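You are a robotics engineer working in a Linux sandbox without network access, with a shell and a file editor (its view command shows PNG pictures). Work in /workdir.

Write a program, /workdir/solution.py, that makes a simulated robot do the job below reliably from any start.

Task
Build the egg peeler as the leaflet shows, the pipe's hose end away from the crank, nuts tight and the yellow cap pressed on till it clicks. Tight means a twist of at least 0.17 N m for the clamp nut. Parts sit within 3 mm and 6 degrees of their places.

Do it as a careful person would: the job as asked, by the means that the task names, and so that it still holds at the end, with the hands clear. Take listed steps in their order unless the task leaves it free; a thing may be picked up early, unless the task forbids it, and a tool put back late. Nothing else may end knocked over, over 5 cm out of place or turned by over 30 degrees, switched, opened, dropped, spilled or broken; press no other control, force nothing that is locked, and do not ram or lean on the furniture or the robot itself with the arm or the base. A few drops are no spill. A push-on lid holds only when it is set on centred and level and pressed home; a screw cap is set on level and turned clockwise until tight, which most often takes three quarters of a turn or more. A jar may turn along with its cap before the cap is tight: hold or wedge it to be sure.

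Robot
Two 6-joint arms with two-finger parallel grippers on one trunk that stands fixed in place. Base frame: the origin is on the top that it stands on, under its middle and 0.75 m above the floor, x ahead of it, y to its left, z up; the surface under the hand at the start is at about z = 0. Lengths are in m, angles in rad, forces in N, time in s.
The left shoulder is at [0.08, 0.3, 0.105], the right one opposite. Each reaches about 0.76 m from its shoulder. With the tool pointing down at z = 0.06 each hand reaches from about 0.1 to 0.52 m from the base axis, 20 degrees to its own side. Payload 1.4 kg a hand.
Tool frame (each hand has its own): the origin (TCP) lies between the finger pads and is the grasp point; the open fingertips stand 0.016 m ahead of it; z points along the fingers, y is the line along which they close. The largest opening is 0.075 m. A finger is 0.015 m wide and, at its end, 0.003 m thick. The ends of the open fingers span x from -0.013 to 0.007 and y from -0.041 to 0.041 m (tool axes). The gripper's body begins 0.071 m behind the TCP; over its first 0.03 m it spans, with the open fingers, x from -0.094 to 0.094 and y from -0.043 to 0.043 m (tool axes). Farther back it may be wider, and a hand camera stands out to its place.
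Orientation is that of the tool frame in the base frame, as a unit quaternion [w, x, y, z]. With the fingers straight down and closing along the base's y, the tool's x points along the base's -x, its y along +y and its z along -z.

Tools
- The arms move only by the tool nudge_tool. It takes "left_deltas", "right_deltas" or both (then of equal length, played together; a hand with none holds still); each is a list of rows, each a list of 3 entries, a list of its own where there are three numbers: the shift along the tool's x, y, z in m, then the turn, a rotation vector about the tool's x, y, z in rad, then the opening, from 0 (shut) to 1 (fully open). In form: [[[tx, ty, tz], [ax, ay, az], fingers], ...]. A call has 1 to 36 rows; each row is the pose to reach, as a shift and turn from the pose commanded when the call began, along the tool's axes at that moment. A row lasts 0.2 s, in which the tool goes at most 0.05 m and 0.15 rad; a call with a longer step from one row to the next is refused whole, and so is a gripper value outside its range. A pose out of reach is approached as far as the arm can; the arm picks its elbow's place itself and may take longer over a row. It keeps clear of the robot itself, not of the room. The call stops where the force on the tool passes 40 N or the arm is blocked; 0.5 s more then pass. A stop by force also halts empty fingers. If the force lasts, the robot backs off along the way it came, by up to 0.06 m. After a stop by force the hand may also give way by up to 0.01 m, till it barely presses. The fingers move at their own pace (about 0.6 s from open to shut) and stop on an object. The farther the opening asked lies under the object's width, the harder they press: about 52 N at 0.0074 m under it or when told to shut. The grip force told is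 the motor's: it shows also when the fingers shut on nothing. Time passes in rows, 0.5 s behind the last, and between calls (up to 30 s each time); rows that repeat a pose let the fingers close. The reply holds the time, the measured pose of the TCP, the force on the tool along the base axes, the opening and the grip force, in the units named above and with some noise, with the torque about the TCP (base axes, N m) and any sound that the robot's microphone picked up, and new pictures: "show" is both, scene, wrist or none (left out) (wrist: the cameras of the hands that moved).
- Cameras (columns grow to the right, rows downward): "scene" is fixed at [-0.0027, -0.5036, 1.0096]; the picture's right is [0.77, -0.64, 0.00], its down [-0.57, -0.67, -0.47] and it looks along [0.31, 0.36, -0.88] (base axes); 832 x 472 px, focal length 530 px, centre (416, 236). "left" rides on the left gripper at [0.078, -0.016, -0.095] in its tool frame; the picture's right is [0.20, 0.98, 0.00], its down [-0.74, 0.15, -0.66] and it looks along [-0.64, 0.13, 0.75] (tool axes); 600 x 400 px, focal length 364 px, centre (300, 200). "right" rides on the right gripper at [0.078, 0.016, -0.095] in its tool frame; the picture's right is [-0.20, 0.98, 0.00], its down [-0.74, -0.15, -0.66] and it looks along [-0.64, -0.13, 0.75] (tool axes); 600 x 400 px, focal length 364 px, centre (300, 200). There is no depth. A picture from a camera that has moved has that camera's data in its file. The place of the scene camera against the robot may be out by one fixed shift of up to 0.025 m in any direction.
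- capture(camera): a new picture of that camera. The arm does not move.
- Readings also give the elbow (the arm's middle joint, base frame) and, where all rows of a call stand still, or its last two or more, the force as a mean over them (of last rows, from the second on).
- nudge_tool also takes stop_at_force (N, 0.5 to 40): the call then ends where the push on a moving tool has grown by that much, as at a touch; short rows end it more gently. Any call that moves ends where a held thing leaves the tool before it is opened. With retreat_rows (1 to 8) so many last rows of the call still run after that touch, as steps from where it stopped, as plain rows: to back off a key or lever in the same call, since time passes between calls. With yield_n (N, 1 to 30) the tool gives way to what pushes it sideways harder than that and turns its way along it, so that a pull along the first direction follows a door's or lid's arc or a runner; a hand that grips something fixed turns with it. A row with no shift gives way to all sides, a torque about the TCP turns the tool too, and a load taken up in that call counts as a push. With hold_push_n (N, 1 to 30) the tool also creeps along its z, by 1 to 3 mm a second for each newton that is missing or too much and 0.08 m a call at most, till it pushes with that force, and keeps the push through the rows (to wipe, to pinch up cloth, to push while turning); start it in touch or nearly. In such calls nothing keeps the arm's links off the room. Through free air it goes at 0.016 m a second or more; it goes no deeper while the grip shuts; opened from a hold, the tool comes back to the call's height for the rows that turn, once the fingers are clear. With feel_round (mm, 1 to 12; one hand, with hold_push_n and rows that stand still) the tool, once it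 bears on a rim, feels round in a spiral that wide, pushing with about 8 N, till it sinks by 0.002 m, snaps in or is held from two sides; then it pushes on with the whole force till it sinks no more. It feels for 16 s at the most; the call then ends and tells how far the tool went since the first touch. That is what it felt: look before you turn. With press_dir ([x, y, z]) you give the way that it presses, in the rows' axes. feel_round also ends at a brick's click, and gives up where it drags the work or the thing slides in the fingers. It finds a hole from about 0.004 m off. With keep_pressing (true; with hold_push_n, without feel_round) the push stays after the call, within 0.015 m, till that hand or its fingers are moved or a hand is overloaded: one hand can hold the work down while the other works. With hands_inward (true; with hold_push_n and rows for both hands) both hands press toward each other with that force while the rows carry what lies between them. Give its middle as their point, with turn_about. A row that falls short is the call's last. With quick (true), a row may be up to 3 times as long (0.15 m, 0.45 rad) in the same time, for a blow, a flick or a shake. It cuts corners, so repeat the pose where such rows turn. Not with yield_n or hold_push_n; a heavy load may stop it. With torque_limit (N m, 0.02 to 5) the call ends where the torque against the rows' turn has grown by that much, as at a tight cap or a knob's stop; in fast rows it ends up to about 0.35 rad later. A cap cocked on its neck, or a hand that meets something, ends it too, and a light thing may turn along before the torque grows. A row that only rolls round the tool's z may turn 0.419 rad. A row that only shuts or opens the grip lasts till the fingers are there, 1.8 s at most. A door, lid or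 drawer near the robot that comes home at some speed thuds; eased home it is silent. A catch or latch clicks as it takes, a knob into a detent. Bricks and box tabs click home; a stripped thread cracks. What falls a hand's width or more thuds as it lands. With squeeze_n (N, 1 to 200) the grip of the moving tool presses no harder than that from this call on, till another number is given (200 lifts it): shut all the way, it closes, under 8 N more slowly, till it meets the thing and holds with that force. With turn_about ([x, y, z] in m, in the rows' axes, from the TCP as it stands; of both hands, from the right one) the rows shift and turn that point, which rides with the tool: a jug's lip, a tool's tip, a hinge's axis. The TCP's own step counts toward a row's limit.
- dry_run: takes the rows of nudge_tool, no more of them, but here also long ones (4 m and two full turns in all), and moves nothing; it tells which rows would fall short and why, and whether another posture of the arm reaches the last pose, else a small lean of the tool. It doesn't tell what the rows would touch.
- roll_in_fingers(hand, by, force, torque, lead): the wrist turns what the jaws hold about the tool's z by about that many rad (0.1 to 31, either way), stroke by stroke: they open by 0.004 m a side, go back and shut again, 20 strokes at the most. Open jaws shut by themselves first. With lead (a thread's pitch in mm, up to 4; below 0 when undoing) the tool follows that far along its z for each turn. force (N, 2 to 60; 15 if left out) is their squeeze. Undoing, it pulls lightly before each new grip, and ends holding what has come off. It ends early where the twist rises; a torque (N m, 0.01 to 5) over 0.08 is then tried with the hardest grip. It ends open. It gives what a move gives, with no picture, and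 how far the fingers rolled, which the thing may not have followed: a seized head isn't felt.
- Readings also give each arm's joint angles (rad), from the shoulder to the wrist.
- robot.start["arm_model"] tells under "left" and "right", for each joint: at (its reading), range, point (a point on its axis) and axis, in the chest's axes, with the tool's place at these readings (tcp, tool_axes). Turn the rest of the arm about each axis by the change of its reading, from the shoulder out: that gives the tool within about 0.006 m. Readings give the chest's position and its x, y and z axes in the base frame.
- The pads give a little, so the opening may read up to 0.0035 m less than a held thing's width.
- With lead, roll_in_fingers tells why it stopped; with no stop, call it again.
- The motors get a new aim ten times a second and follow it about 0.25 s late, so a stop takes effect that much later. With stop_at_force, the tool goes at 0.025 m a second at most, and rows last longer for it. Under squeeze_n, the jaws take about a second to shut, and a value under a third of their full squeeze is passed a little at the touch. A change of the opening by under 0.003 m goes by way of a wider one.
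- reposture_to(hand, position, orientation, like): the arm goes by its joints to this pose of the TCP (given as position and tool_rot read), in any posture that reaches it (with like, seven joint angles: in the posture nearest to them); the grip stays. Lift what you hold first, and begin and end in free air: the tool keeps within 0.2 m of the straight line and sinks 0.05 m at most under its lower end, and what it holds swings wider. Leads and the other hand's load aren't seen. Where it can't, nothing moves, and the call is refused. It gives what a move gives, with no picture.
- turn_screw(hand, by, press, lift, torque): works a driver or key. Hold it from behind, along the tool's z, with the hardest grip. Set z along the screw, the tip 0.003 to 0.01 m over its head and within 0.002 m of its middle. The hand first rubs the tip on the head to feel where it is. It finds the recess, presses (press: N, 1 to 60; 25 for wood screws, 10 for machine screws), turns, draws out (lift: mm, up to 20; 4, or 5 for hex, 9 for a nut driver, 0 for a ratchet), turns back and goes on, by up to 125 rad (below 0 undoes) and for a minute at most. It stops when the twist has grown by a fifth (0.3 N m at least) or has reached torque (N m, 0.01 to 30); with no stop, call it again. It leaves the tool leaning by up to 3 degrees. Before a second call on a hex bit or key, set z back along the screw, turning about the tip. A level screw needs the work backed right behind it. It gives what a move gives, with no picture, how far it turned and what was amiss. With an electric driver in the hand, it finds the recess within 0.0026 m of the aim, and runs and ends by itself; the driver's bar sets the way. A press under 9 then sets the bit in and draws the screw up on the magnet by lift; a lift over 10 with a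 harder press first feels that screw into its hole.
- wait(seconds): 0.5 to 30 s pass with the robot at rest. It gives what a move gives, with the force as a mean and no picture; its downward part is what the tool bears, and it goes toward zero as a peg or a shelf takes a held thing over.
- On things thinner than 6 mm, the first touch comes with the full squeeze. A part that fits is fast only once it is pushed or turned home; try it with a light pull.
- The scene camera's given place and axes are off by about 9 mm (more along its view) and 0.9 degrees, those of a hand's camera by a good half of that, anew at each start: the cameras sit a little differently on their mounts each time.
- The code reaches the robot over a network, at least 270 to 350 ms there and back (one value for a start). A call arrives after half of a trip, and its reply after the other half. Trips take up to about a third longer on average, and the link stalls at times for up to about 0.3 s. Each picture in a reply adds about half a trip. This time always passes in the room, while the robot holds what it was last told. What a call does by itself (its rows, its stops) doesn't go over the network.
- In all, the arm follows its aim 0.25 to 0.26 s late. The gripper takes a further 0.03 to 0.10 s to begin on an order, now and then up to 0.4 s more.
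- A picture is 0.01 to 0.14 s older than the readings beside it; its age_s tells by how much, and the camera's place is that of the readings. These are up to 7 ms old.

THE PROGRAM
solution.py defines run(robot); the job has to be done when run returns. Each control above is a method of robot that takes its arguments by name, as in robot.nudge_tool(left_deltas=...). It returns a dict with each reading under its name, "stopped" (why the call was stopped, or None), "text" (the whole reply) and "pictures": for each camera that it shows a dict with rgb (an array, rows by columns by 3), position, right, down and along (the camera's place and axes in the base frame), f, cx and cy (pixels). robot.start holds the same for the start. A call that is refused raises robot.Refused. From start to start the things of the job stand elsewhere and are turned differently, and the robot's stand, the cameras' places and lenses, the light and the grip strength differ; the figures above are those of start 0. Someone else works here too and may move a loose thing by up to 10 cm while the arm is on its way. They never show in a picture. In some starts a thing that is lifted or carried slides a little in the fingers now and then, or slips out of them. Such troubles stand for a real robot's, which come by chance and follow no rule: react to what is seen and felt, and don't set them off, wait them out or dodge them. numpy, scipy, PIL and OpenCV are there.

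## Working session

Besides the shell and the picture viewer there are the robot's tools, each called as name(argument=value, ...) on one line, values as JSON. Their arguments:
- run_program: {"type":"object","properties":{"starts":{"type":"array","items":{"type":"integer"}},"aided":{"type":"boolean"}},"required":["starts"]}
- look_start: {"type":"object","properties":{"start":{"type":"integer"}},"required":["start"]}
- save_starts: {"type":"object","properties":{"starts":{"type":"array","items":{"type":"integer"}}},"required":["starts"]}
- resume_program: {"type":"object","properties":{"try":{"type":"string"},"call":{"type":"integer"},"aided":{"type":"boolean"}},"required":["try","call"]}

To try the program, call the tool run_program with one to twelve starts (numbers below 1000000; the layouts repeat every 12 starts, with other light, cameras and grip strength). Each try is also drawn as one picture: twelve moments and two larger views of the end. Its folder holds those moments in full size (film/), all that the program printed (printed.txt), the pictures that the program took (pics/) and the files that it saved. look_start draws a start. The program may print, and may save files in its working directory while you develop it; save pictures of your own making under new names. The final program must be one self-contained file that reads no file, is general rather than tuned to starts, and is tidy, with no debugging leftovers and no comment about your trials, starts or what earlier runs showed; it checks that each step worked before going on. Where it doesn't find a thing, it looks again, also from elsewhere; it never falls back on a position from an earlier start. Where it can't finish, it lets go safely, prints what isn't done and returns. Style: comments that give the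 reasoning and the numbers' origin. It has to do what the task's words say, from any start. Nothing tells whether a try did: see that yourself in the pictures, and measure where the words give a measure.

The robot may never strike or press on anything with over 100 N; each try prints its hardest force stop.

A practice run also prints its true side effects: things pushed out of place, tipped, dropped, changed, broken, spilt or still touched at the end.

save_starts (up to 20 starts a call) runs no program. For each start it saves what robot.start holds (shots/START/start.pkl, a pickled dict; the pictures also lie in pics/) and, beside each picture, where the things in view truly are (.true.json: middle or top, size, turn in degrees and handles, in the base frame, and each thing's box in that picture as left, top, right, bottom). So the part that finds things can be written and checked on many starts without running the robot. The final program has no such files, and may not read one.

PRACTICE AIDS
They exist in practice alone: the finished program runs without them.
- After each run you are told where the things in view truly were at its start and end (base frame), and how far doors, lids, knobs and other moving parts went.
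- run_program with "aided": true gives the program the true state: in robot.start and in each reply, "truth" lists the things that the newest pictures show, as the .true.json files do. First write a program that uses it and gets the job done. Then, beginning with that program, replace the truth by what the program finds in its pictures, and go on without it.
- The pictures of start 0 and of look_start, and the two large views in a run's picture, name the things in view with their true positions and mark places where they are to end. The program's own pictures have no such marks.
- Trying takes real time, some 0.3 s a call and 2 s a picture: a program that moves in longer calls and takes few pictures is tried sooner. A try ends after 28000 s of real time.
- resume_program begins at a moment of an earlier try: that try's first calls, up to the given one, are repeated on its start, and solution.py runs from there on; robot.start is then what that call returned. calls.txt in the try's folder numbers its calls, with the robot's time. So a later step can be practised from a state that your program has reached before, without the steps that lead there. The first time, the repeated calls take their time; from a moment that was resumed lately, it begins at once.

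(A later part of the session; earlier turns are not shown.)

View /tmp/l.png

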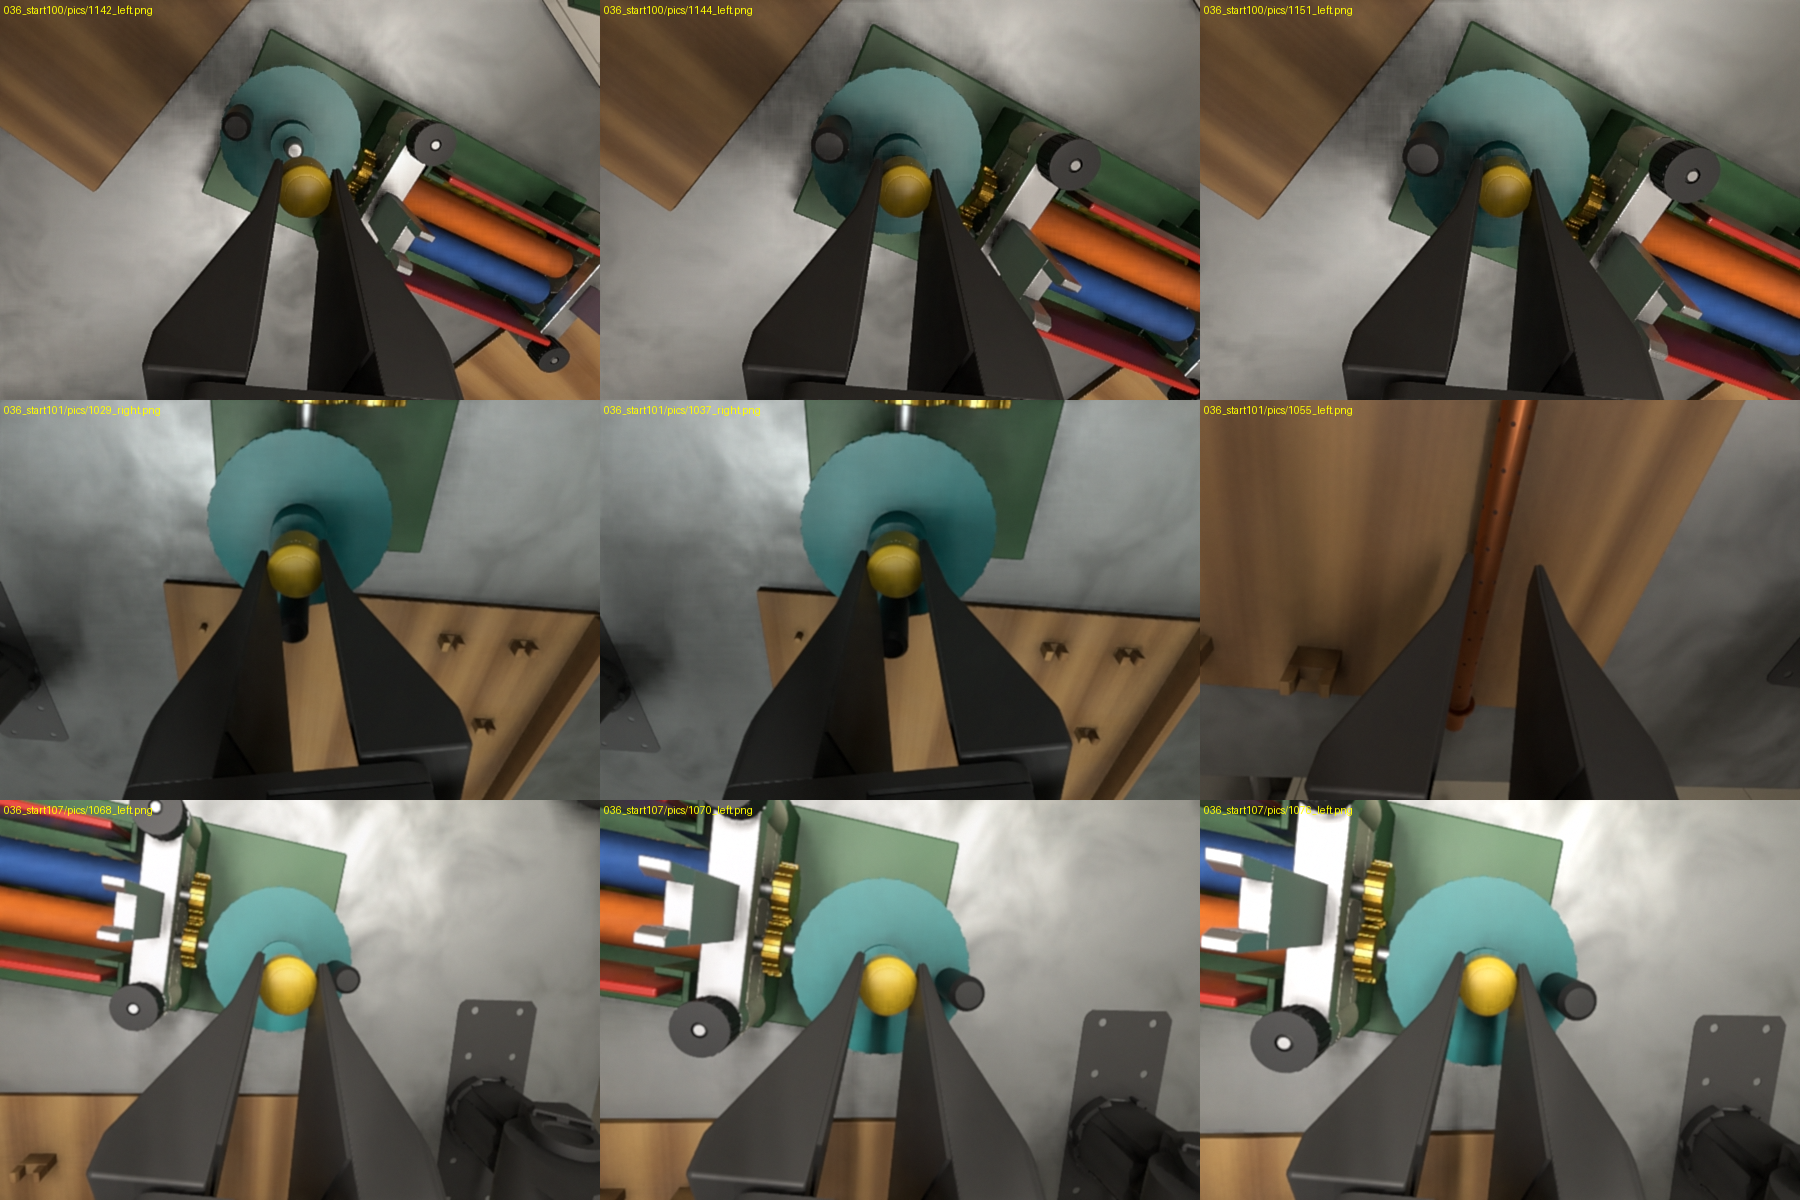

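```bash
cd /workdir; cat src/b_models.py
```

```text
# ---------------------------------------------------------------- the kit
# Sizes are in mm, measured on the parts. The frame's origin is on the table under the middle
# of its plate, with x toward the crank; most other origins are at the part's middle.

PIERS, STUD_Y, ROLLER_Y, GUARD_Y, SPINDLE_XY = (-125, 45), 47, 13, 35, (113, -13)
PLATE_TOP, PIER_TOP, STUD_TOP, SLOT_FLOOR, BOSS_TOP, SPINDLE_TOP = 16, 49.6, 99.6, 60.5, 48, 105.4
BOTH = (-1, 1)


def frame_shape():
    solids = [box((-149.5, 149.5), (-64.5, 64.5), (4, PLATE_TOP)),
              post(*SPINDLE_XY, 10.75, (PLATE_TOP, BOSS_TOP)),
              post(*SPINDLE_XY, 4.9, (BOSS_TOP, SPINDLE_TOP), False)]
    for x, inward in zip(PIERS, (1, -1)):
        solids.append(box((x - 10.5, x + 10.5), (-58.5, 58.5), (PLATE_TOP, PIER_TOP)))
        back, wall, mouth = x + inward * np.array([13.2, 15.45, 27.3])
        for side in BOTH:
            y = side * GUARD_Y
            solids += [post(x, side * STUD_Y, 2.7, (PIER_TOP, STUD_TOP), False),
                       box((back, mouth), (y - 6.6, y + 6.6), (PLATE_TOP, SLOT_FLOOR)),
                       box((back, wall), (y - 6.6, y + 6.6), (SLOT_FLOOR, 82))]
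            solids += [box((wall, mouth), (y + 2.8 * s, y + 6.6 * s), (SLOT_FLOOR, 82)) for s in BOTH]
    return Shape(solids)


def pan_shape():
    def wall(xs, ys):
        return hull([(x - lean * np.sign(x), y - lean * np.sign(y), z)
                     for x in xs for y in ys for z, lean in ((-11, 0.5), (13.6, 0))])
    return Shape([box((-72, 72), (-26.6, 26.6), (-14, -11))]
                 + [wall((-72.5, 72.5), (24.7 * s, 27.1 * s)) for s in BOTH]
                 + [wall((70.1 * s, 72.5 * s), (-27.1, 27.1)) for s in BOTH])


def block_shape():
    bar = (-8.95, 8.95)
    middle = [(-8.3, -4.5), (8.3, -4.5), (8.3, 9.2), (5.7, 13), (-5.7, 13), (-8.3, 9.2)]
    outer = [(47, -4.5), (47, 13), (20.3, 13), (17.7, 9.2), (17.7, -4.5)]
    return Shape([box(bar, (-47, 47), (-13, -4.5)), slab(bar, middle)]
                 + [post(0, STUD_Y * s, 11, (-13, 13)) for s in BOTH]
                 + [slab(bar, [(y * s, z) for y, z in outer]) for s in BOTH],
                 [bore(0, STUD_Y * s, z, 3.5) for s in BOTH for z in (-13, 13)])


def clamp_shape():
    """Its origin is 20 mm over its underside."""
    prong = [(11.3, 30), (11.3, 44), (8.5, 44), (6.7, 41), (6.7, 30)]
    return Shape([box((-8.9, 8.9), (-47, 47), (-20, -11.7)),
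                  box((-3.85, 3.85), (-11.3, 11.3), (-11.7, 30))]
                 + [post(0, STUD_Y * s, 11, (-20, -11.7)) for s in BOTH]
                 + [slab((-3.85, 3.85), [(y * s, z) for y, z in prong]) for s in BOTH],
                 [bore(0, STUD_Y * s, z, 3.35) for s in BOTH for z in (-20, -11.7)])


def shaft(radius, span, painted=True):
    return rod(EX, (0, 0, 0), radius, span, painted)


def roller_shape(driven):
    """Its origin is in the middle of the rubber; the gears are toward +x."""
    solids = [shaft(12, (-73, 73)), shaft(13, (98.2, 106), False),
              shaft(4, (-99.5, 117.6 if driven else 98.2), False)]
    return Shape(solids + [shaft(8.5, (117.6, 127.5), False)] * driven)


def pipe_shape():
    """Its origin is midway between the collars; the hose end is toward -x."""
    return Shape([shaft(6, (-112.1, 93.6)), shaft(6.65, (-123.7, -112.1), False)]
                 + [shaft(9.2, (78 * s - 1.2, 78 * s + 1.2)) for s in BOTH])


def ring_shape(radius, height, hole):
    return Shape([post(0, 0, radius, (-height / 2, height / 2))],
                 [bore(0, 0, s * height / 2, hole) for s in BOTH])


def wheel_shape():
    """Its origin is on its axis, 10 mm over its underside; the handle is toward +x."""
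    return Shape([post(0, 0, 40, (-10, -2)), post(0, 0, 11.9, (-2, 12)),
                  post(31, 0, 6.75, (-2, 30), False)], [bore(0, 0, z, 5.15) for z in (-10, 12)])


def cap_shape():
    return Shape([post(0, 0, 9.9, (-8, 5))], [bore(0, 0, -8, 5)])


TRAY_RIM = Shape([box((152, 160), (-125, 125), (8, 29))])


def tray_shape(fittings):
    return Shape([box((-160, 160), (-125, 125), (0, 8)), *TRAY_RIM.solids, *fittings])


def cradles():
    places = [(x, y, 11) for x in (-11, 44) for y in (-73, 97)] + [(101, y, 13) for y in (-73, 50)]
    return [box((x - w, x + w), (y - 4, y + 4), (8, 30), False) for x, y, w in places]


def pegs():
    return ([post(-133, y, 2.5, (8, 17), False) for y in (-90, -30, 30, 90)]
            + [post(-12, 80, 4, (8, 19), False), post(69, -74, 4, (8, 19), False)]
            + [box((x - 8.5, x + 8.5), (y - 4.5, y + 4.5), (8, 20), False) for x in (55, 110) for y in (4, 96)])


def leaflet_shape():
    """An A3 sheet on a stand, leaning back by 29 degrees; the origin is under its lower edge."""
    return Shape([hull([(x + back, y, z) for x, z in ((0, 2), (147, 267)) for back in (0, 2) for y in (-210, 210)])])


class Kind:
    """A kind of thing. `ups` are the directions of its own that can point up when it lies loose;
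    `spin` is the axis about which it is round, `flips` those of half turns that leave it alike.
    `facing` marks furnishings, which are set up with their front toward the robot. A `weight` (N)
    is given where it is enough to pull the arm down."""

    def __init__(self, name, shape, colour, count=1, ups=(EZ,), spin=None, flips=(), facing=False, weight=0.0):
        self.name, self.shape, self.colour, self.count = name, shape, colour, count
        self.spin, self.facing, self.weight = spin, facing, weight
        self.twins = [np.eye(4)] + [turn(axis, np.pi) for axis in flips]
        self.radius = np.linalg.norm(shape.corners, axis=1).max()
        self.long = np.ptp(shape.corners[:, 0]) > 0.13  # a hand that holds it sees only one of its ends
        self.rests = [pose(swing(up, EZ), (0, 0, -(shape.corners @ unit(up)).min())) for up in ups]

    def nearest(self, T, other):
        """Of the poses that look just like T, the one that is turned least against `other`."""
        options = [T @ twin for twin in self.twins]
        if self.spin is not None:
            options = [pose(swing(other[:3, :3] @ self.spin, A[:3, :3] @ self.spin) @ other[:3, :3], A[:3, 3])
                       for A in options]
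        return max(options, key=lambda A: np.trace(A[:3, :3].T @ other[:3, :3]))

    def lengthwise_as(self, T, other, point):
        """T, for a long thing shifted along itself till that point is as far along it as in `other`."""
        return T @ shift(self.long * apply(inv(T), point)[0] - self.long * apply(inv(other), point)[0])

    def rest_like(self, T):
        """The way of lying that T comes nearest to."""
        return min(self.rests, key=lambda rest: min(self.apart(turn(EZ, angle) @ pose(rest[:3, :3]), pose(T[:3, :3]))
                                                    for angle in np.arange(0, 360, 30) * DEG))

    def apart(self, T, other):
        """About how far the points of this kind of thing lie apart in two poses."""
        step = gap_between(self.nearest(T, other), other)
        return np.linalg.norm(step[:3]) + self.radius * np.linalg.norm(step[3:])


FRAME = Kind("frame", frame_shape(), "green")
PAN = Kind("shell pan", pan_shape(), "yellow", flips=[EZ], weight=0.4)
BLOCK = Kind("bearing block", block_shape(), "pale", 2, (EZ, -EZ, EX), flips=[EZ])
DRIVE = Kind("drive roller", roller_shape(True), "orange", spin=EX, weight=1.45)
IDLER = Kind("idle roller", roller_shape(False), "blue", spin=EX, weight=1.4)
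CLAMP = Kind("bearing clamp", clamp_shape(), "pale", 2, (EZ, EX - 0.13 * EZ), flips=[EZ])
NUT = Kind("clamp nut", ring_shape(11.4, 14, 3.1), "dark", 4, (EZ, EX), EZ, [EX])
GUARD = Kind("side guard", Shape([box((-68.6, 68.6), (-1.9, 1.9), (-20.8, 20.8))]), "red", 2,
             (EZ, EY), flips=[EX, EY, EZ])
SPACER = Kind("spacer", ring_shape(11, 26, 5.4), "pale", 1, (EZ, EX), EZ, [EX])
WHEEL = Kind("crank wheel", wheel_shape(), "teal", 1, (EZ, -EZ - 0.41 * EX))
CAP = Kind("spindle cap", cap_shape(), "yellow", 1, (EZ, EX), EZ)
PIPE = Kind("spray pipe", pipe_shape(), "copper", spin=EX, weight=0.4)
PARTS = (PAN, BLOCK, DRIVE, IDLER, CLAMP, NUT, GUARD, SPACER, WHEEL, CAP, PIPE)
TRAY = Kind("tray", tray_shape([]), "wood", 2, facing=True)
FITTED_TRAYS = {"left": tray_shape(cradles()), "right": tray_shape(pegs())}
LEAFLET = Kind("leaflet", leaflet_shape(), "pale", facing=True)
WALL = Shape([box((188, 230), (-700, 700), (0, 500))])  # behind the leaflet, in its axes

# Where the long parts lie on the trays while they are in their cradles and holders (mm).
CRADLED = {DRIVE: [(-11, 12, 26)], IDLER: [(44, 12.5, 26)], PIPE: [(101, -12.7, 28)],
           GUARD: [(55, 50, 31), (110, 50, 31)]}
```

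```bash
cd /workdir; cat src/i_survey.py
```

```text
# ---------------------------------------------------------------- looking around

# Places on the table, 2 cm apart, that one of the arms can reach.
CELLS = np.array([(x, y, 0.012) for x in np.arange(0.02, 0.73, 0.02) for y in np.arange(-0.66, 0.67, 0.02)])
CELLS = CELLS[np.min([np.linalg.norm(CELLS - BASE[hand], axis=1) for hand in HANDS], axis=0) < 0.64]
CELLS = CELLS[np.min([np.linalg.norm(CELLS - T[:3, 3], axis=1) for _, T in ROBOT_PARTS], axis=0) > 0.06]

# Until they have been found, the frame and the parts may stand anywhere, and the leaflet anywhere
# at the back. While both arms move, each keeps to its half; else the other one is parked.
ANYTHING_LOW = (Shape([box((-100, 760), (-700, 700), (0, 108))]), np.eye(4))
ANY_LEAFLET = (Shape([slab((-700, 700), [(-480, 0), (-630, 270), (-760, 270), (-760, 0)])]), turn(EZ, np.pi / 2))
FENCE = Shape([box((-100, 430), (-40, 40), (0, 600))])
PARKED = {hand: np.array([1.0 * side, -0.3, 1.6, 1.3, 0, 0]) for hand, side in SIDE.items()}
PARKED_ARM = Shape([box((-105, 110), (-48, 48), (0, 420)), box((110, 340), (-60, 60), (0, 420))])


def sharpness(points, cameras):
    """How well, from 0 to 1, cameras [..., 4, 4] show things at points, by distance and slant."""
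    sight = np.float32(points) - np.float32(cameras[..., None, :3, 3])
    far = np.linalg.norm(sight, axis=-1)
    return np.minimum((0.27 / far) ** 2, 1) * ramp(-sight[..., 2] / far, 0.2, 0.6)


def rough_frames(view):
    """Poses that the frame may have in a picture; its two piers look alike from either end."""
    found = [T for _, T in Overhead(view, ROBOT_PARTS).search(FRAME, 0)[:3]]
    return found + [T @ shift(sum(PIERS) * MM) @ turn(EZ, np.pi) for T in found]


def around(places, spread):
    """Weights for CELLS: high near the places, and a little everywhere."""
    apart = np.linalg.norm(CELLS[:, None, :2] - np.array(places)[:, :2], axis=2).min(1)
    return np.exp(-0.5 * (apart / spread) ** 2) + 0.012


class Viewpoints:
    """Postures from which one arm can look at the table, on its own side and over everything."""

    def __init__(self, arm):
        self.arm = arm
        low, high = (-1.7, 0.1, 0.24, 2.0, -1.0, -2.0), (1.7, 0.44, 0.52, 3.5, 1.0, 2.0)
        q = bend_arm(*np.random.default_rng(0).uniform(low, high, (40000, 6)).T)
        q = q[(ease(q) > 0.1) & (crowding(arm.hand, np.nan_to_num(q)) < -0.01)][:6000]
        relief = Relief(ROBOT_PARTS + [ANYTHING_LOW, ANY_LEAFLET, (FENCE, shift(y=-0.04 * SIDE[arm.hand]))])
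        free = np.minimum(clearance(relief, arm.true_tool(q), FULL_GAP, 14), motor_clearance(relief, arm.hand, q, 14))
        self.postures = q[free > 0.03][:1500]
        # Directions from the camera, in steps of 10 pixels, in which the fingers leave the view free.
        slopes = np.stack([*np.meshgrid(np.arange(-29, 30), np.arange(-19, 16)), np.full((35, 59), 36.4)], -1)
        rays = apply(arm.mount, slopes.reshape(-1, 3))
        hidden = np.any([shape.hides(apply(inv(T), rays), apply(inv(T), arm.mount[:3, 3]), 3 * MM)
                         for shape, T in fingers_at(np.eye(4), FULL_GAP)], axis=0)
        self.free = np.pad(~hidden.reshape(35, 59), 1)
        self.freshness = np.ones(len(self.postures))

    def take(self, number):
        """That posture. It and those near it are passed over for the next few pictures."""
        eyes = self.cameras()[:, :3, 3]
        near = np.exp(-(np.linalg.norm(eyes - eyes[number], axis=1) / 0.07) ** 2)
        self.freshness = (0.1 + 0.9 * self.freshness) * (1 - near)
        return self.postures[number]

    def cameras(self):
        return self.arm.true_tool(self.postures) @ self.arm.mount

    def sights(self, points):
        """How well each posture shows each point."""
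        cameras = np.float32(self.cameras())
        X = (np.float32(points) - cameras[:, None, :3, 3]) @ cameras[:, :3, :3]
        u, v = (np.clip(36.4 * X[..., k] / np.maximum(X[..., 2], 1e-3) + middle, 0, 2 * middle).astype(int)
                for k, middle in ((0, 30), (1, 20)))
        return self.free[np.minimum(v, 36), u] * sharpness(points, cameras)


class Lookout(Rig):
    """The robot with its picture of the table, and the ways to keep that up to date."""

    def __init__(self, robot):
        super().__init__(robot)
        self.scene = Scene()
        self.viewpoints = {arm: Viewpoints(arm) for arm in self.arms}
        self.sightings = []

    def relief(self, arm=None, without=(), both=False):
        """What an arm has to keep clear of; the other arm is parked, unless both move."""
        bodies = self.scene.bodies(without) + [ANY_LEAFLET] * bool(self.scene.missing([LEAFLET]))
        bodies += [ANYTHING_LOW] * bool(self.scene.missing([FRAME]))
        for hand in HANDS:
            if arm and hand != arm.hand:
                bodies.append((FENCE, shift(y=0.04 * SIDE[hand])) if both else
                              (PARKED_ARM, shift(*BASE[hand]) @ turn(EZ, PARKED[hand][0])))
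        return Relief(bodies)

    def park(self, arms):
        for arm in arms:
            if np.abs(arm.joints - PARKED[arm.hand]).max() > 0.1:
                self.travel({arm: (PARKED[arm.hand], self.relief())})

    def go(self, arm, q):
        self.park([other for other in self.arms if other is not arm])
        self.travel({arm: (q, self.relief(arm))})

    def look_from(self, goals):
        """Send arms to postures on their own sides, and take a picture with each."""
        with contextlib.suppress(Trouble):  # a picture from short of there is of use too
            self.travel({arm: (q, self.relief(arm, both=len(goals) > 1)) for arm, q in goals.items()})
        return self.looks(list(goals))

    def look_at(self, unseen, arms):
        """Take the pictures that show the most of what is unseen (a weight for each of CELLS,
        which is lowered by as much as they do show)."""
        goals, left, open_ = {}, unseen.copy(), unseen > 0.01 * unseen.max()
        for arm in arms:
            points = self.viewpoints[arm]
            sights = points.sights(CELLS[open_])
            way = np.abs(points.postures - arm.joints).max(1)
            best = (sights @ np.float32(left[open_]) * (1 - 0.04 * way) * points.freshness).argmax()
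            goals[arm] = points.take(best)
            left[open_] *= 1 - 0.8 * sights[best]
        views = self.look_from(goals)
        for view in views:
            unseen *= self.left_unseen(view)
        return views

    def view_of(self, thing, arm, earlier=()):
        """A picture that shows a thing whole and near, from another side than the earlier ones, and
        if it can be by this arm. How far along itself a long thing lies shows only from its side."""
        points, axis = apply(thing.pose, thinned(thing.shape.corners, 30)) + 3 * MM * EZ, thing.pose[:3, 0]
        bodies, options = [(shape, inv(T)) for shape, T in self.scene.bodies([thing])], []
        for looker, viewpoints in self.viewpoints.items():
            sights, cameras = viewpoints.sights(points), viewpoints.cameras()
            ways = unit(thing.place - cameras[:, :3, 3])
            effort = 8 + np.abs(viewpoints.postures - looker.joints).max(1)
            effort += 8 * looker.reluctance(cameras @ inv(looker.mount))
            worth = (sights > 0).mean(1) ** 3 * sights.mean(1) * (1 + viewpoints.freshness) / effort
            worth *= 1 + 2 * (looker is arm)
            if thing.kind.long:
                worth *= 0.1 + ramp(np.abs(ways @ axis), 0.6, 0.15)
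                worth *= 0.3 + ramp(np.abs(ways @ np.cross(axis, EZ)), 0.1, 0.5)
            for view in earlier:
                worth *= 0.1 + ramp(np.linalg.norm(ways - unit(thing.place - view.eye), axis=1), 0.15, 0.7)
            for k in np.argsort(worth)[-15:]:
                hidden = np.any([shape.hides(apply(back, points), apply(back, cameras[k, :3, 3]))
                                 for shape, back in bodies], axis=0)
                options.append((worth[k] * (1.05 - hidden.mean()) ** 2, looker, k))
        _, looker, k = max(options, key=lambda option: option[0])
        looker.opening = 1.0
        self.go(looker, self.viewpoints[looker].take(k))
        return self.look(looker)

    def study(self, thing, arm):
        """Bring a loose part's pose up to date with two pictures."""
        views = [self.view_of(thing, arm)]
        views.append(self.view_of(thing, arm, views))
        self.scene.follow_trays(views)
        found = self.scene.reconsider(thing, views)
        note(" study", thing.kind.name, [view.arm.hand[0] for view in views], found.belief, gap_between(thing.kind.nearest(found.pose, thing.pose), thing.pose) * U, [int(1000 * np.linalg.norm(view.eye - thing.place)) for view in views])
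        # Round, shiny parts show the least; and what is found a second time is taken more on trust.
        if found.belief < max((0.4 if thing.kind.spin is EX else 0.5) - 0.1 * self.scene.doubts(thing), 0.3):
            raise Missing(thing)
        thing.pose = thing.kind.nearest(found.pose, thing.pose)

    def left_unseen(self, view):
        """What a picture leaves of the chance that something lies at each of CELLS unnoticed."""
        left = 1 - 0.8 * view.shows(CELLS, self.scene.bodies(self.scene.of(TRAY))) * sharpness(CELLS, view.pose)
        for leaflet in self.scene.of(LEAFLET):
            x, y, _ = apply(inv(leaflet.pose), CELLS).T
            left[(x > 0.18) | ((x > 0.03) & (np.abs(y) < 0.2))] = 0
        return left

    def survey(self):
        views = self.find_frame()
        views += self.study_frame()
        unseen = np.ones(len(CELLS))
        for view in views:
            view.refresh()
            unseen *= self.left_unseen(view)
        for _ in range(4):
            views += self.look_at(unseen, self.arms)
        self.search((TRAY, LEAFLET, *PARTS), unseen, views)

    def find_frame(self):
        """Look at the middle of the table till the frame shows whole. The first pictures also
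        tell where each camera sits on its gripper."""
        unseen = np.exp(-0.5 * (((CELLS - [0.35, 0, 0]) / [0.12, 0.17, 1]) ** 2).sum(1))
        views, mounts, found = [], {}, []
        for round_ in range(8):
            new = self.look_at(unseen, self.arms)
            views += new
            for view in new:
                mount, score = measure_mount(view)
                if score > mounts.get(view.arm, 0):
                    mounts[view.arm], view.arm.measured_mount = score, mount
                    view.arm.set_errors(view.arm.errors)
                view.refresh()
                found += [(rate(view, FRAME, T, ROBOT_PARTS, (8, 5, 3, 1.5, 0.8), UNCALIBRATED), view)
                          for T in rough_frames(view)]
            match, view = max(found, key=lambda entry: entry[0].score * ramp(entry[0].share, 0.3, 0.9))
            if round_ > 0 and match.score * ramp(match.share, 0.3, 0.9) > 0.68 - 0.03 * round_:
                self.sightings.append(sighting(view, match))
                self.scene.things.append(Thing(FRAME, calibrate(self.arms, self.sightings)))
                self.sight_frame([other for other in views if other is not view])
                return views
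        raise Trouble("the frame is not to be seen")

    def sight_frame(self, views):
        """Calibrate the arms further with those of the views that show the frame well."""
        frame = self.scene.frame
        for view in views:
            view.refresh()
            matches = [rate(view, FRAME, T, ROBOT_PARTS, (8, 5, 3, 1.5, 0.8), UNCALIBRATED)
                       for T in (frame.pose, slid(view, FRAME.shape, frame.pose, 0.04))]
            match = max(matches, key=lambda match: match.score)
            if match.score > 0.6 and match.share > 0.4:
                self.sightings.append(sighting(view, match))
                frame.pose = calibrate(self.arms, self.sightings)

    def study_frame(self):
        """Look at the frame from postures that differ as much as they can in every joint."""
        views, tried = [], {arm: [s.joints for s in self.sightings if s.arm is arm] for arm in self.arms}
        for round_ in range(7):
            if round_ >= 3 and min(sum(s.arm is arm for s in self.sightings) for arm in self.arms) >= 5:
                break
            goals = {}
            for arm, points in self.viewpoints.items():
                sights = points.sights(apply(self.scene.frame.pose, thinned(FRAME.shape.edges, 60)[:, :3]))
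                worth = (sights > 0).mean(1) ** 3 * sights.mean(1) ** 0.5
                good = points.postures[np.argsort(worth)[-70:]]
                apart = (good[:, None] - np.array(tried[arm] + [np.full(6, 9)])) * [1, 1, 1, 1, 1, 0.4]
                goals[arm] = good[np.linalg.norm(apart, axis=2).min(1).argmax()]
                tried[arm].append(goals[arm])
            views += self.look_from(goals)
            self.sight_frame(views[-2:])
        return views

    def search(self, kinds, unseen, views):
        """Find what is missing of these kinds, in the views given and in as many more as it takes.
        The longer it takes, the fainter a find will do; each is checked from close by later."""
        overheads = []
        for least in (0.56, 0.54, 0.5, 0.46, 0.42, 0.38, 0.34, 0.34):
            hiders = self.scene.bodies(self.scene.of(TRAY))
            overheads += [Overhead(view, hiders) for view in views[len(overheads):]]
            self.scene.find([kind for kind in kinds if kind.facing], views, overheads, least - 0.14)
            self.scene.find([kind for kind in kinds if not kind.facing], views, overheads, least)
            if not self.scene.missing(kinds):
                return
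            for _ in range(2):
                views += self.look_at(unseen, self.arms)

    def seek(self, kind, places):
        """Search for what is missing of one kind, at first around some places."""
        self.park(self.arms)
        for arm in self.arms:
            arm.opening = 1.0
        unseen = around(places, 0.06) if len(places) else np.ones(len(CELLS))
        self.search([kind], unseen, self.look_at(unseen, self.arms) + self.look_at(unseen, self.arms))

    def fit_frame(self, view, known, starts=()):
        """The frame with all that is on it, as one more picture shows it. `known` is the inverse
        variance of its pose so far; the new one is returned."""
        frame = self.scene.frame
        hiders = self.scene.hiders(view, frame.pose, FRAME.radius, [frame] + self.scene.fitted) + view.arm.held(view)
        matches = [fit(view, self.scene.assembly(), T, known, (5, 3, 1.5, 0.8), hiders) for T in (frame.pose, *starts)]
        match = max(matches, key=lambda match: match.score + 0.05 * (match is matches[0]))
        if match.score < 0.5:  # a load can shift the arm in its play by 2 mm, unseen by the motors
            freer = fit(view, self.scene.assembly(), match.pose, known / 8, (5, 3, 1.5, 0.8), hiders)
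            if freer.score > match.score + 0.1:
                match, known = freer, known / 8
        note("  frame", match.score, match.share, gap_between(match.pose, frame.pose) * U)
        moved = np.linalg.norm(match.pose[:3, 3] - frame.place)
        if match.score < 0.25 + min(10 * moved, 0.08) and match.share > 0.15:  # chance edges give up to 0.2
            raise Missing(frame)
        self.scene.move_frame(match.pose)
        return np.linalg.inv(np.linalg.inv(match.certainty + known) + np.linalg.inv(leeway(0.3, 0.3, 0.1, 0.1)))

    def place_frame(self, view):
        """The same for a first picture from another posture, in which the arm's errors differ."""
        start = slid(view, self.scene.assembly(), self.scene.frame.pose, 0.012, view.arm.held(view))
        return self.fit_frame(view, leeway(1.5, 1, 0.3, 0.4), [start])

    def seek_frame(self):
        self.park(self.arms)
        frame, whole = self.scene.frame, self.scene.assembly()
        unseen = around(apply(frame.pose, FRAME.shape.body), 0.03)
        for round_ in range(10):
            if round_ == 4:  # it is not near where it was
                unseen = around([frame.place], 0.15)
            found = [fit(view, whole, T, leeway(25, 1.5, 0.4, 8), (8, 5, 3, 1.5, 0.8), ROBOT_PARTS)
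                     for view in self.look_at(unseen, [arm for arm in self.arms if not arm.load])
                     for T in [frame.pose] + rough_frames(view)]
            match = max(found, key=lambda match: match.score * ramp(match.share, 0.3, 0.7))
            note("  seek frame", match.score, match.share, gap_between(match.pose, frame.pose) * U)
            if match.score * ramp(match.share, 0.3, 0.7) > 0.48:
                return self.scene.move_frame(laid_flat(match.pose))
        raise Missing(frame)


UNCALIBRATED = leeway(30, 30, 6, 10)  # how far off a picture can be before the arm is calibrated
```

```bash
cd /workdir; cat dev_solution.py; cat t97.py; cat t63.py; grep -n -A14 "PICK drive" runs/034_start*/printed.txt | cut -c1-220 | head -40
```

```text
import sys; sys.path.insert(0,'/workdir')
from devtools import *
def run(robot): drive(robot,quick=0)
from devtools import *
run=sys.argv[1]; L=load_log(run); hand=sys.argv[2]; a,b=map(int,sys.argv[3:5])
J,_=state(L,a); arm=[x for x in J.arms if x.hand==hand][0]
for r in L[1:]:
    if a<=r['call'][0]<=b and 't' in r:
        arm.read(r); P=arm.tool; A=arm.true_tool(joint_angles(hand,r['aims'][hand]))
        print(r['call'][0],r['call'][1][:5],[v[0] for k,v in r['call'][2].items() if 'deltas' in k],'prev aim',(A[:3,3]/MM).round(1),'tcp',(P[:3,3]/MM).round(1),'z',P[:3,2].round(2),'y',P[:3,1].round(2),'gap %.1f'%(arm.gap/MM),'F',np.round(arm.force,1),'crowd %.0f'%(crowding(hand,arm.joints)/MM),(r.get('stopped') or '')[:50],[str(r[k])[:150] for k in r if 'reach' in k])
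from devtools import *
def hist(run,name,a=0,b=10**6):
    L=load_log(run); last=None
    for r in L[1:]:
        if not a<=r['call'][0]<=b: continue
        T=[(tuple(np.round(np.array(t['centre'])*1000).astype(int).tolist()),t['yaw'],t.get('tilt')) for t in r.get('truth',[]) if name in t['name']]
        if T and r.get('pictures') and T!=last: print(r['call'][0],T); last=T
if __name__=='__main__': hist(sys.argv[1],sys.argv[2],*map(int,sys.argv[3:]))
```

```bash
cd /workdir; cat src/h_motion.py; cat src/e_arm.py
```

```text
# ---------------------------------------------------------------- moving the arms

class Trouble(Exception):
    """A step did not work out; the job looks again and decides what to do about it."""


class Missing(Trouble):
    """A thing is not where it was thought to be."""

    def __init__(self, thing):
        super().__init__(f"the {thing.kind.name} is not where it was")
        self.thing = thing


class Awkward(Trouble):
    """No grasp has been found that gets a thing to its seat."""

    def __init__(self, thing):
        super().__init__(f"no hand can take the {thing.kind.name}")
        self.thing = thing


ROW_SHIFT, ROW_TURN, MOST_ROWS = 0.047, 0.142, 36  # just inside the limits of nudge_tool
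LIFTED = np.array([0, -0.25, 1.55, 1.35, 0, 0])  # a posture with the hand high over everything


def strides(tools):
    """The lengths of the steps along a path of poses, in rows at full speed."""
    moved = np.linalg.norm(np.diff(tools[..., :3, 3], axis=-2), axis=-1)
    cosine = ((tools[..., 1:, :3, :3] * tools[..., :-1, :3, :3]).sum((-1, -2)) - 1) / 2
    return np.maximum(moved / ROW_SHIFT, np.arccos(np.clip(cosine, -1, 1)) / ROW_TURN)


def through(postures, n):
    """A path with n steps from each posture (along the second last axis) to the next."""
    legs = np.linspace(postures[..., :-1, :], postures[..., 1:, :], n, endpoint=False, axis=-2)
    return np.concatenate([legs.reshape(*postures.shape[:-2], -1, 6), postures[..., -1:, :]], axis=-2)


def straight(A, B, n=12):
    step = gap_between(B, A)
    return np.array([nudged(A, s * step) for s in np.linspace(0, 1, n + 1)])


def paced(hand, path, pace, rows=None):
    """Rows along a path of postures that start and end gently and peak at `pace` of full speed."""
    if not np.isfinite(path).all():
        raise Trouble("a pose is out of reach")
    along = np.r_[0, np.cumsum(strides(tool_pose(hand, path)) + 1e-9)]
    rows = rows or int(1.45 * along[-1] / pace) + 2
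    speed = np.r_[np.sin(np.pi * (np.arange(rows) + 0.5) / rows) ** 0.75, 0]  # a last row to come to rest
    at = along[-1] * np.cumsum(speed) / speed.sum()
    return tool_pose(hand, np.transpose([np.interp(at, along, angles) for angles in path.T]))


def ways_up(q):
    """Postures over q, from q itself to ones that clear everything. An arm that points far
    inward may also have to swing forward, as drawing it back brings the hand to the mast."""
    high = LIFTED + q * [1, 0, 0, 0, 0, 1]
    ways = [(0, 0, 0), (0, 0.1, 0), (0, 0.22, 0), (0, 0.4, 0), (0.2, 0.08, 0), (0.5, 0.1, 0), (1, 0, 0)]
    ways += [(0, 0.15, 0.15), (0, 0.25, 0.4), (0, 0.45, 0.3)] * bool(abs(q[0]) > 1)
    return np.array([q + share * (high - q) - [ahead * np.sign(q[0]), back, 0, 0, 0, 0] for share, back, ahead in ways])


def deltas(rows):
    """The arguments that tell the robot to take each arm through its poses."""
    return {arm.hand + "_deltas": [[T[:3, 3].tolist(), rotvec(T[:3, :3]).tolist(), arm.opening]
                                   for T in inv(arm.order) @ arm.orders(poses)] for arm, poses in rows.items()}


class Rig:
    """The robot's controls. Poses handed to it are true poses; see Arm."""

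    def __init__(self, robot):
        self.robot = robot
        self.arms = [Arm(hand, robot.start) for hand in HANDS]
        self.stopped = ""  # why the last move was cut short
        self.heard = ""  # the sounds since this was last emptied

    def nudge(self, **arguments):
        try:
            reply = self.robot.nudge_tool(**arguments)
        except self.robot.Refused as refusal:
            raise Trouble(f"a move was refused: {refusal}") from None
        for arm in self.arms:
            arm.read(reply)
        self.pictures = reply.get("pictures")
        self.heard += reply.get("heard") or ""
        return reply

    def play(self, rows, show="none", **options):
        """Run rows, given per arm as poses in the motors' terms; tell whether all went through."""
        length = max(len(poses) for poses in rows.values())
        for first in range(0, length, MOST_ROWS):
            part = {arm: poses[np.minimum(np.arange(first, min(first + MOST_ROWS, length)), len(poses) - 1)]
                    for arm, poses in rows.items()}
            reply = self.nudge(show=show, **deltas(part), **options)
            short = [arm for arm in rows if any(key.startswith(arm.hand + " hand out of reach") for key in reply)]
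            leans = [key for key in reply if "leant on" in key]
            self.stopped = reply["stopped"] or "out of reach" * bool(short) or "".join(leans)
            for arm, poses in part.items():
                arm.aim, arm.order = poses[-1], arm.orders(poses[-1])
                if reply["stopped"] or arm in short:  # then the robot aims at about where it is
                    arm.aim, arm.order, arm.unsure = arm.reading, arm.reading, True
            if self.stopped:
                return False
        return True

    def can_reach(self, arm, postures):
        """Whether the robot would let the arm go on through these postures; it has limits of its own."""
        path = tool_pose(arm.hand, through(np.array([joint_angles(arm.hand, arm.aim), *postures]), 3)[1:])
        return "fall short" not in self.robot.dry_run(**deltas({arm: path}))["text"]

    def renew_aim(self, arm):
        """Make the robot's aim the one that is counted with here. Only for free air, and for
        postures from which the robot has no cause to change to another."""
        x, y, z, w = Rotation.from_matrix(arm.order[:3, :3]).as_quat().tolist()
        try:
            arm.read(self.robot.reposture_to(hand=arm.hand, position=arm.order[:3, 3].tolist(),
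                                             orientation=[w, x, y, z], like=arm.motors))
        except self.robot.Refused:
            return
        arm.unsure = False

    def led(self, arm, tools, keep):
        """Postures for a path that begins at the tool, and ends with a share of the lead that the
        aim has over it. What friction adds to that lead is chance, the rest of it lasts."""
        path = arm.joints_for(tools)
        if joint_room(path[1:]).min() < -0.02:
            arm.setbacks.append(tools[-1])
            raise Trouble("a pose is out of reach")
        return path + np.linspace(1, keep, len(path))[:, None] * (joint_angles(arm.hand, arm.aim) - path[0])

    def glide(self, arm, T, pace=0.3, keep=0.5, **options):
        return self.play({arm: paced(arm.hand, self.led(arm, straight(arm.tool, T), keep), pace)}, **options)

    def aim_at(self, arm, q, pace):
        arm.unsure = True
        return self.play({arm: paced(arm.hand, np.array([joint_angles(arm.hand, arm.aim), q]), pace)})

    def push(self, arm, T, force, place=None):
        """With the tool held up at T, the load is to push with that force at its middle or at a place."""
        q, point = arm.joints_for(T), arm.hold[:3, 3] if place is None else apply(inv(T), place)
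        return self.aim_at(arm, q + arm.lead(q, force, point), 0.18)

    def relax(self, arm):
        """Bring the aim back to the hand, so that it presses on nothing."""
        self.aim_at(arm, arm.joints, 0.3)

    def settle(self, arm, T, within):
        """Reach T closely: the joints' friction leaves each move about a millimetre off."""
        for round_ in range(5):
            off = gap_between(T, arm.tool)
            if np.linalg.norm(off[:3]) < within and np.linalg.norm(off[3:]) < 12 * within:
                return
            stuck = round_ > 1 and 2.5 * MM < np.linalg.norm(off[:3]) < 6 * MM  # a stretched arm needs more lead
            if not self.glide(arm, T, keep=0.9 if stuck else 0.5) or np.linalg.norm(arm.force) > 12:
                break
        if np.linalg.norm(gap_between(T, arm.tool)[:3]) > 3.5 * MM:
            note("   settle", gap_between(T, arm.tool) * U, arm.joints * 10, arm.force, self.stopped[:90])
            arm.setbacks.append(T)
            raise Trouble("the hand does not get where it should")

    def route(self, arm, goal, relief):
        """The cheapest of some ways through the air, by its length and by how close it passes."""
        start = joint_angles(arm.hand, arm.aim)
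        paths = through(np.array([[start, a, b, goal] for a in ways_up(start) for b in ways_up(goal)]), 12)
        paths = paths[joint_room(paths[:, 2:-2]).min(1) > min(0.01, joint_room(start), joint_room(goal)) - 1e-6]
        tools = arm.true_tool(paths)
        steps = strides(tools)
        load = arm.load_points()
        gaps = [arm.gap] if arm.load else {round(gap, 3) for gap in (arm.gap, arm.opening * FULL_GAP)}
        near, wide = (np.min([motor_clearance(relief, arm.hand, paths, widen)]
                             + [clearance(relief, tools, gap, widen, load) for gap in gaps], axis=0)
                      for widen in (1, 12))
        allowed = np.minimum(near[:, [0, -1]].min(1, keepdims=True), 0) - 1.5 * MM
        # A load may slide down on the way, and small things may lie where none is known.
        low = np.minimum(wide - 0.015 * bool(arm.load), tools[..., 2, 3] - 0.06)
        risk = np.clip(0.025 - low, 0, 0.04) + 2 * np.maximum(crowding(arm.hand, paths), 0)
        cost = (steps * (1 + 300 * (risk[:, 1:] + risk[:, :-1]))).sum(1) + 1e4 * (near < allowed).any(1)
        if cost.min() >= 1e4:
            arm.setbacks.append(arm.true_tool(goal))
            raise Trouble("there is no clear way")
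        return paths[cost.argmin()]

    def travel(self, goals):
        """Move arms through the air; each has a goal posture and a relief to keep clear of."""
        rows = {arm: paced(arm.hand, self.route(arm, *goal), 0.75 if arm.load else 0.95)
                for arm, goal in goals.items()}
        if not self.play(rows):
            for arm, (q, _) in goals.items():
                arm.setbacks.append(arm.true_tool(q))
            raise Trouble("a move was cut short: " + self.stopped)
        for arm, (q, _) in goals.items():
            lag = np.linalg.norm((arm.aim - arm.reading)[:3, 3])
            if lag > 0.025 and not arm.unsure:
                arm.unsure = True
                raise Trouble("something holds the hand back")
            if (arm.unsure or lag > 2.5 * MM) and arm.ease(q) > 0.05:
                self.renew_aim(arm)

    def grip(self, arm, gap):
        arm.opening = float(np.clip(gap / FULL_GAP, 0, 1))
        self.play({arm: arm.aim[None]})

    def looks(self, arms):
        self.play({arm: arm.aim[None] for arm in arms}, show="wrist")
        return [View(self.pictures[arm.hand], arm, arm.joints, arm.gap) for arm in arms]

    def look(self, arm):
        return self.looks([arm])[0]


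# ---------------------------------------------------------------- one arm and its calibration

def sag(hand, q):
    """How far the joints give under the arm's weight, unseen by the motors. The masses (kg) are
    estimates; the give (degrees per N m) was fitted to camera measurements along with them."""
    shoulder, elbow, pitch, wrist = np.moveaxis(skeleton(hand, q), -2, 0)
    T = tool_pose(hand, q)
    gripper = T[..., :3, 3] + T[..., :3, :3] @ np.array([-0.04, 0, -0.11])
    masses = [((shoulder + elbow) / 2, 1.0), ((elbow + pitch) / 2, 1.0), (wrist, 0.6), (gripper, 0.9)]
    outward = turns(2, q[..., 0])[..., :3, 0]
    moments = [sum(mass * ((X - joint) * outward).sum(-1) for X, mass in masses[k:])
               for k, joint in enumerate((shoulder, elbow, pitch))]
    twist = np.cross(gripper - wrist, -0.9 * EZ)
    yaw_axis = (turns(2, q[..., 0]) @ turns(1, q[..., 1:4].sum(-1)))[..., :3, 0]
    moments += [(twist * yaw_axis).sum(-1), (twist * T[..., :3, 2]).sum(-1)]
    return np.stack([0 * moments[0], *moments], -1) * 9.8 * DEG * np.array([0, 0.08, 0.07, 0.24, 1.18, 2.7])


# What is calibrated for each arm, and how much it is expected to be off: the zeros of the six
# joints, the camera's mount (shift and turn), and the shift and tilt of the arm's foot.
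ERROR_SPREAD = np.r_[np.array([0.5, 0.4, 0.4, 3, 2.2, 3]) * DEG, [0.5 * MM] * 3, [0.25 * DEG] * 3,
                     [2.5 * MM] * 3, [0.35 * DEG] * 2]
FOOT_TILT = np.array([0, -1.2 * DEG])  # the part of that tilt which every calibration finds
STIFFNESS = np.array([80, 80, 80, 10, 10, 10])  # N m per rad: a joint's torque over its lag behind the aim


class Arm:
    """The state of one arm. `joints` and `aim` are in the motors' terms, which are some degrees
    off; `true_tool` and `joints_for` translate between those and true poses."""

    def __init__(self, hand, start):
        self.hand = hand
        self.read(start)
        self.aim = self.reading  # where the tool is meant to be
        self.order = self.reading  # what the robot has been told to that end
        self.unsure = False  # whether a stop or a push may have left the robot's own aim off that
        self.first_joints = self.joints
        self.measured_mount = camera_mount(hand)
        self.set_errors(np.zeros(len(ERROR_SPREAD)))
        self.opening = 1.0
        self.load = None  # the thing in the fingers
        self.hold = None  # its pose in the tool frame
        self.width = 0.0  # the opening at which they closed on it
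        self.spare = 0.0  # how much wider they can open there
        self.taken_at = None  # the tool's pose when they closed
        self.setbacks = []  # tool poses at which something did not work

    def read(self, reply):
        w, x, y, z = reply[self.hand + "_tool_rot"]
        R = Rotation.from_quat([x, y, z, w]).as_matrix()
        picture = reply.get("pictures", {}).get(self.hand)
        if picture is not None:  # the camera's axes are told with one more digit than the tool's
            axes = np.transpose([picture["right"], picture["down"], picture["along"]])
            R = Rotation.from_matrix(axes).as_matrix() @ camera_mount(self.hand)[:3, :3].T
        self.reading = pose(R, reply[self.hand + "_position"])
        self.joints = joint_angles(self.hand, self.reading)
        self.motors = reply[self.hand + "_joint angles"]
        self.gap = reply[self.hand + "_finger_gap"]
        self.force = np.array(reply[self.hand + "_contact_force"])

    def set_errors(self, errors):
        self.errors = errors
        errors = errors * ERROR_SPREAD
        self.zeros = errors[:6]
        self.mount = nudged(self.measured_mount, errors[6:12])
        self.foot = pose(rot(np.r_[FOOT_TILT + errors[15:], 0]))
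        # The readings are true, within millimetres, for the TCP in its starting posture.
        off = tool_pose(self.hand, self.first_joints) - self.true_tool(self.first_joints)
        self.foot[:3, 3] = off[:3, 3] + errors[12:15]

    def true_tool(self, q):
        return self.foot @ tool_pose(self.hand, q + self.zeros + sag(self.hand, q))

    def joints_for(self, T):
        q = joint_angles(self.hand, inv(self.foot) @ T) - self.zeros
        return q - sag(self.hand, q)

    def lead(self, q, force, point):
        """How far the joints' aims have to be from the postures q for a point of the tool to push
        with that force. Just aiming beyond it would also push sideways, as the wrist is soft."""
        X = tool_pose(self.hand, q[..., None, :] + 1e-3 * np.eye(7, 6)) @ np.r_[point, 1]
        return (X[..., :6, :3] - X[..., 6:, :3]) @ force / 1e-3 / STIFFNESS

    def orders(self, aims):
        """What to tell the robot for the tool to get to these poses; it doesn't know of the load."""
        if not (self.load and self.load.kind.weight):
            return aims
        q = joint_angles(self.hand, aims)
        return tool_pose(self.hand, q + self.lead(q, self.load.kind.weight * EZ, self.hold[:3, 3]))

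    def ease(self, q):
        """The joints' ends hold both for what the motors count and for where the joints truly
        stand; the latter may use 0.02 of the 0.035 rad that the stated ranges keep in hand."""
        return np.minimum(ease(q), ease(joint_angles(self.hand, self.true_tool(q))) + 0.02)

    @property
    def tool(self):
        return self.true_tool(self.joints)

    def reluctance(self, tools):
        """A cost for poses within some 3 cm and 15 degrees of one that has failed, or under it."""
        cost = np.zeros(len(tools))
        for T in self.setbacks:
            scale = np.array([[0.37, 0.37, 0.37, size] for size in (0.03, 0.03, 0.15)])
            apart = (((tools - T)[:, :3] / scale) ** 2).sum((1, 2))
            cost += 5 * np.exp(-apart)
        return cost

    @property
    def grips(self):
        """Whether shut fingers have anything between them; the thinnest part is 3.8 mm."""
        return self.gap > 1.2 * MM

    def held(self, view):
        """The load as something that hides part of a view."""
        return [(self.load.shape, view.tool @ self.hold)] if self.load else []

    def load_points(self):
        return None if self.load is None else apply(self.hold, self.load.shape.edges[::4, :3])


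Sighting = namedtuple("Sighting", "arm joints seen weight")


def sighting(view, match):
    """The frame as one picture shows it."""
    # 0.4 mm and 0.12 degrees are what the model of the arm leaves unexplained.
    variance = np.linalg.inv(match.certainty + leeway(30, 30, 6, 10)) \
        + np.linalg.inv(leeway(0.4, 0.4, 0.12, 0.12))
    weight = np.linalg.cholesky(np.linalg.inv(variance)).T
    return Sighting(view.arm, view.joints, inv(view.pose) @ match.pose, weight)


def calibrate(arms, sightings):
    """Find the arms' errors with which all sightings agree on where the frame stands, flat on the
    table, and return that place. Weights fall with the residual, so that a wrong sighting
    does little harm."""
    joints, seen, weights = (np.array([getattr(s, name) for s in sightings])
                             for name in ("joints", "seen", "weight"))
    n = len(ERROR_SPREAD) * len(arms)

    def frame_poses(x):
        found = np.zeros_like(seen)
        for arm, errors in zip(arms, np.split(x[:n], len(arms))):
            arm.set_errors(errors)
            own = np.array([s.arm is arm for s in sightings])
            found[own] = arm.true_tool(joints[own]) @ arm.mount @ seen[own]
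        return found

    def residuals(x):
        found = frame_poses(x)
        off = np.c_[found[:, :3, 3] - [*x[n:n + 2] * MM, 0], rotvec(found[:, :3, :3] @ rot(-EZ * x[-1] * DEG))]
        return np.r_[(weights @ off[..., None]).ravel(), x[:n]]

    x = np.concatenate([arm.errors for arm in arms])
    first = frame_poses(x)[0]
    x = np.r_[x, first[:2, 3] / MM, heading(first[:, 0]) / DEG]
    for round_ in range(7):
        r = residuals(x)
        if round_ < 2:
            J = np.transpose([(residuals(x + 0.01 * e) - r) / 0.01 for e in np.eye(len(x))])
        worst = np.linalg.norm(r[:-n].reshape(-1, 6), axis=1)
        w = np.r_[np.repeat(1 / (1 + (worst / 4) ** 2 * (round_ > 0)), 6), np.ones(n)]
        x = x - np.linalg.solve((J.T * w) @ J, (J.T * w) @ r)
    frame_poses(x)
    return shift(*x[-3:-1] * MM) @ turn(EZ, x[-1] * DEG)
```

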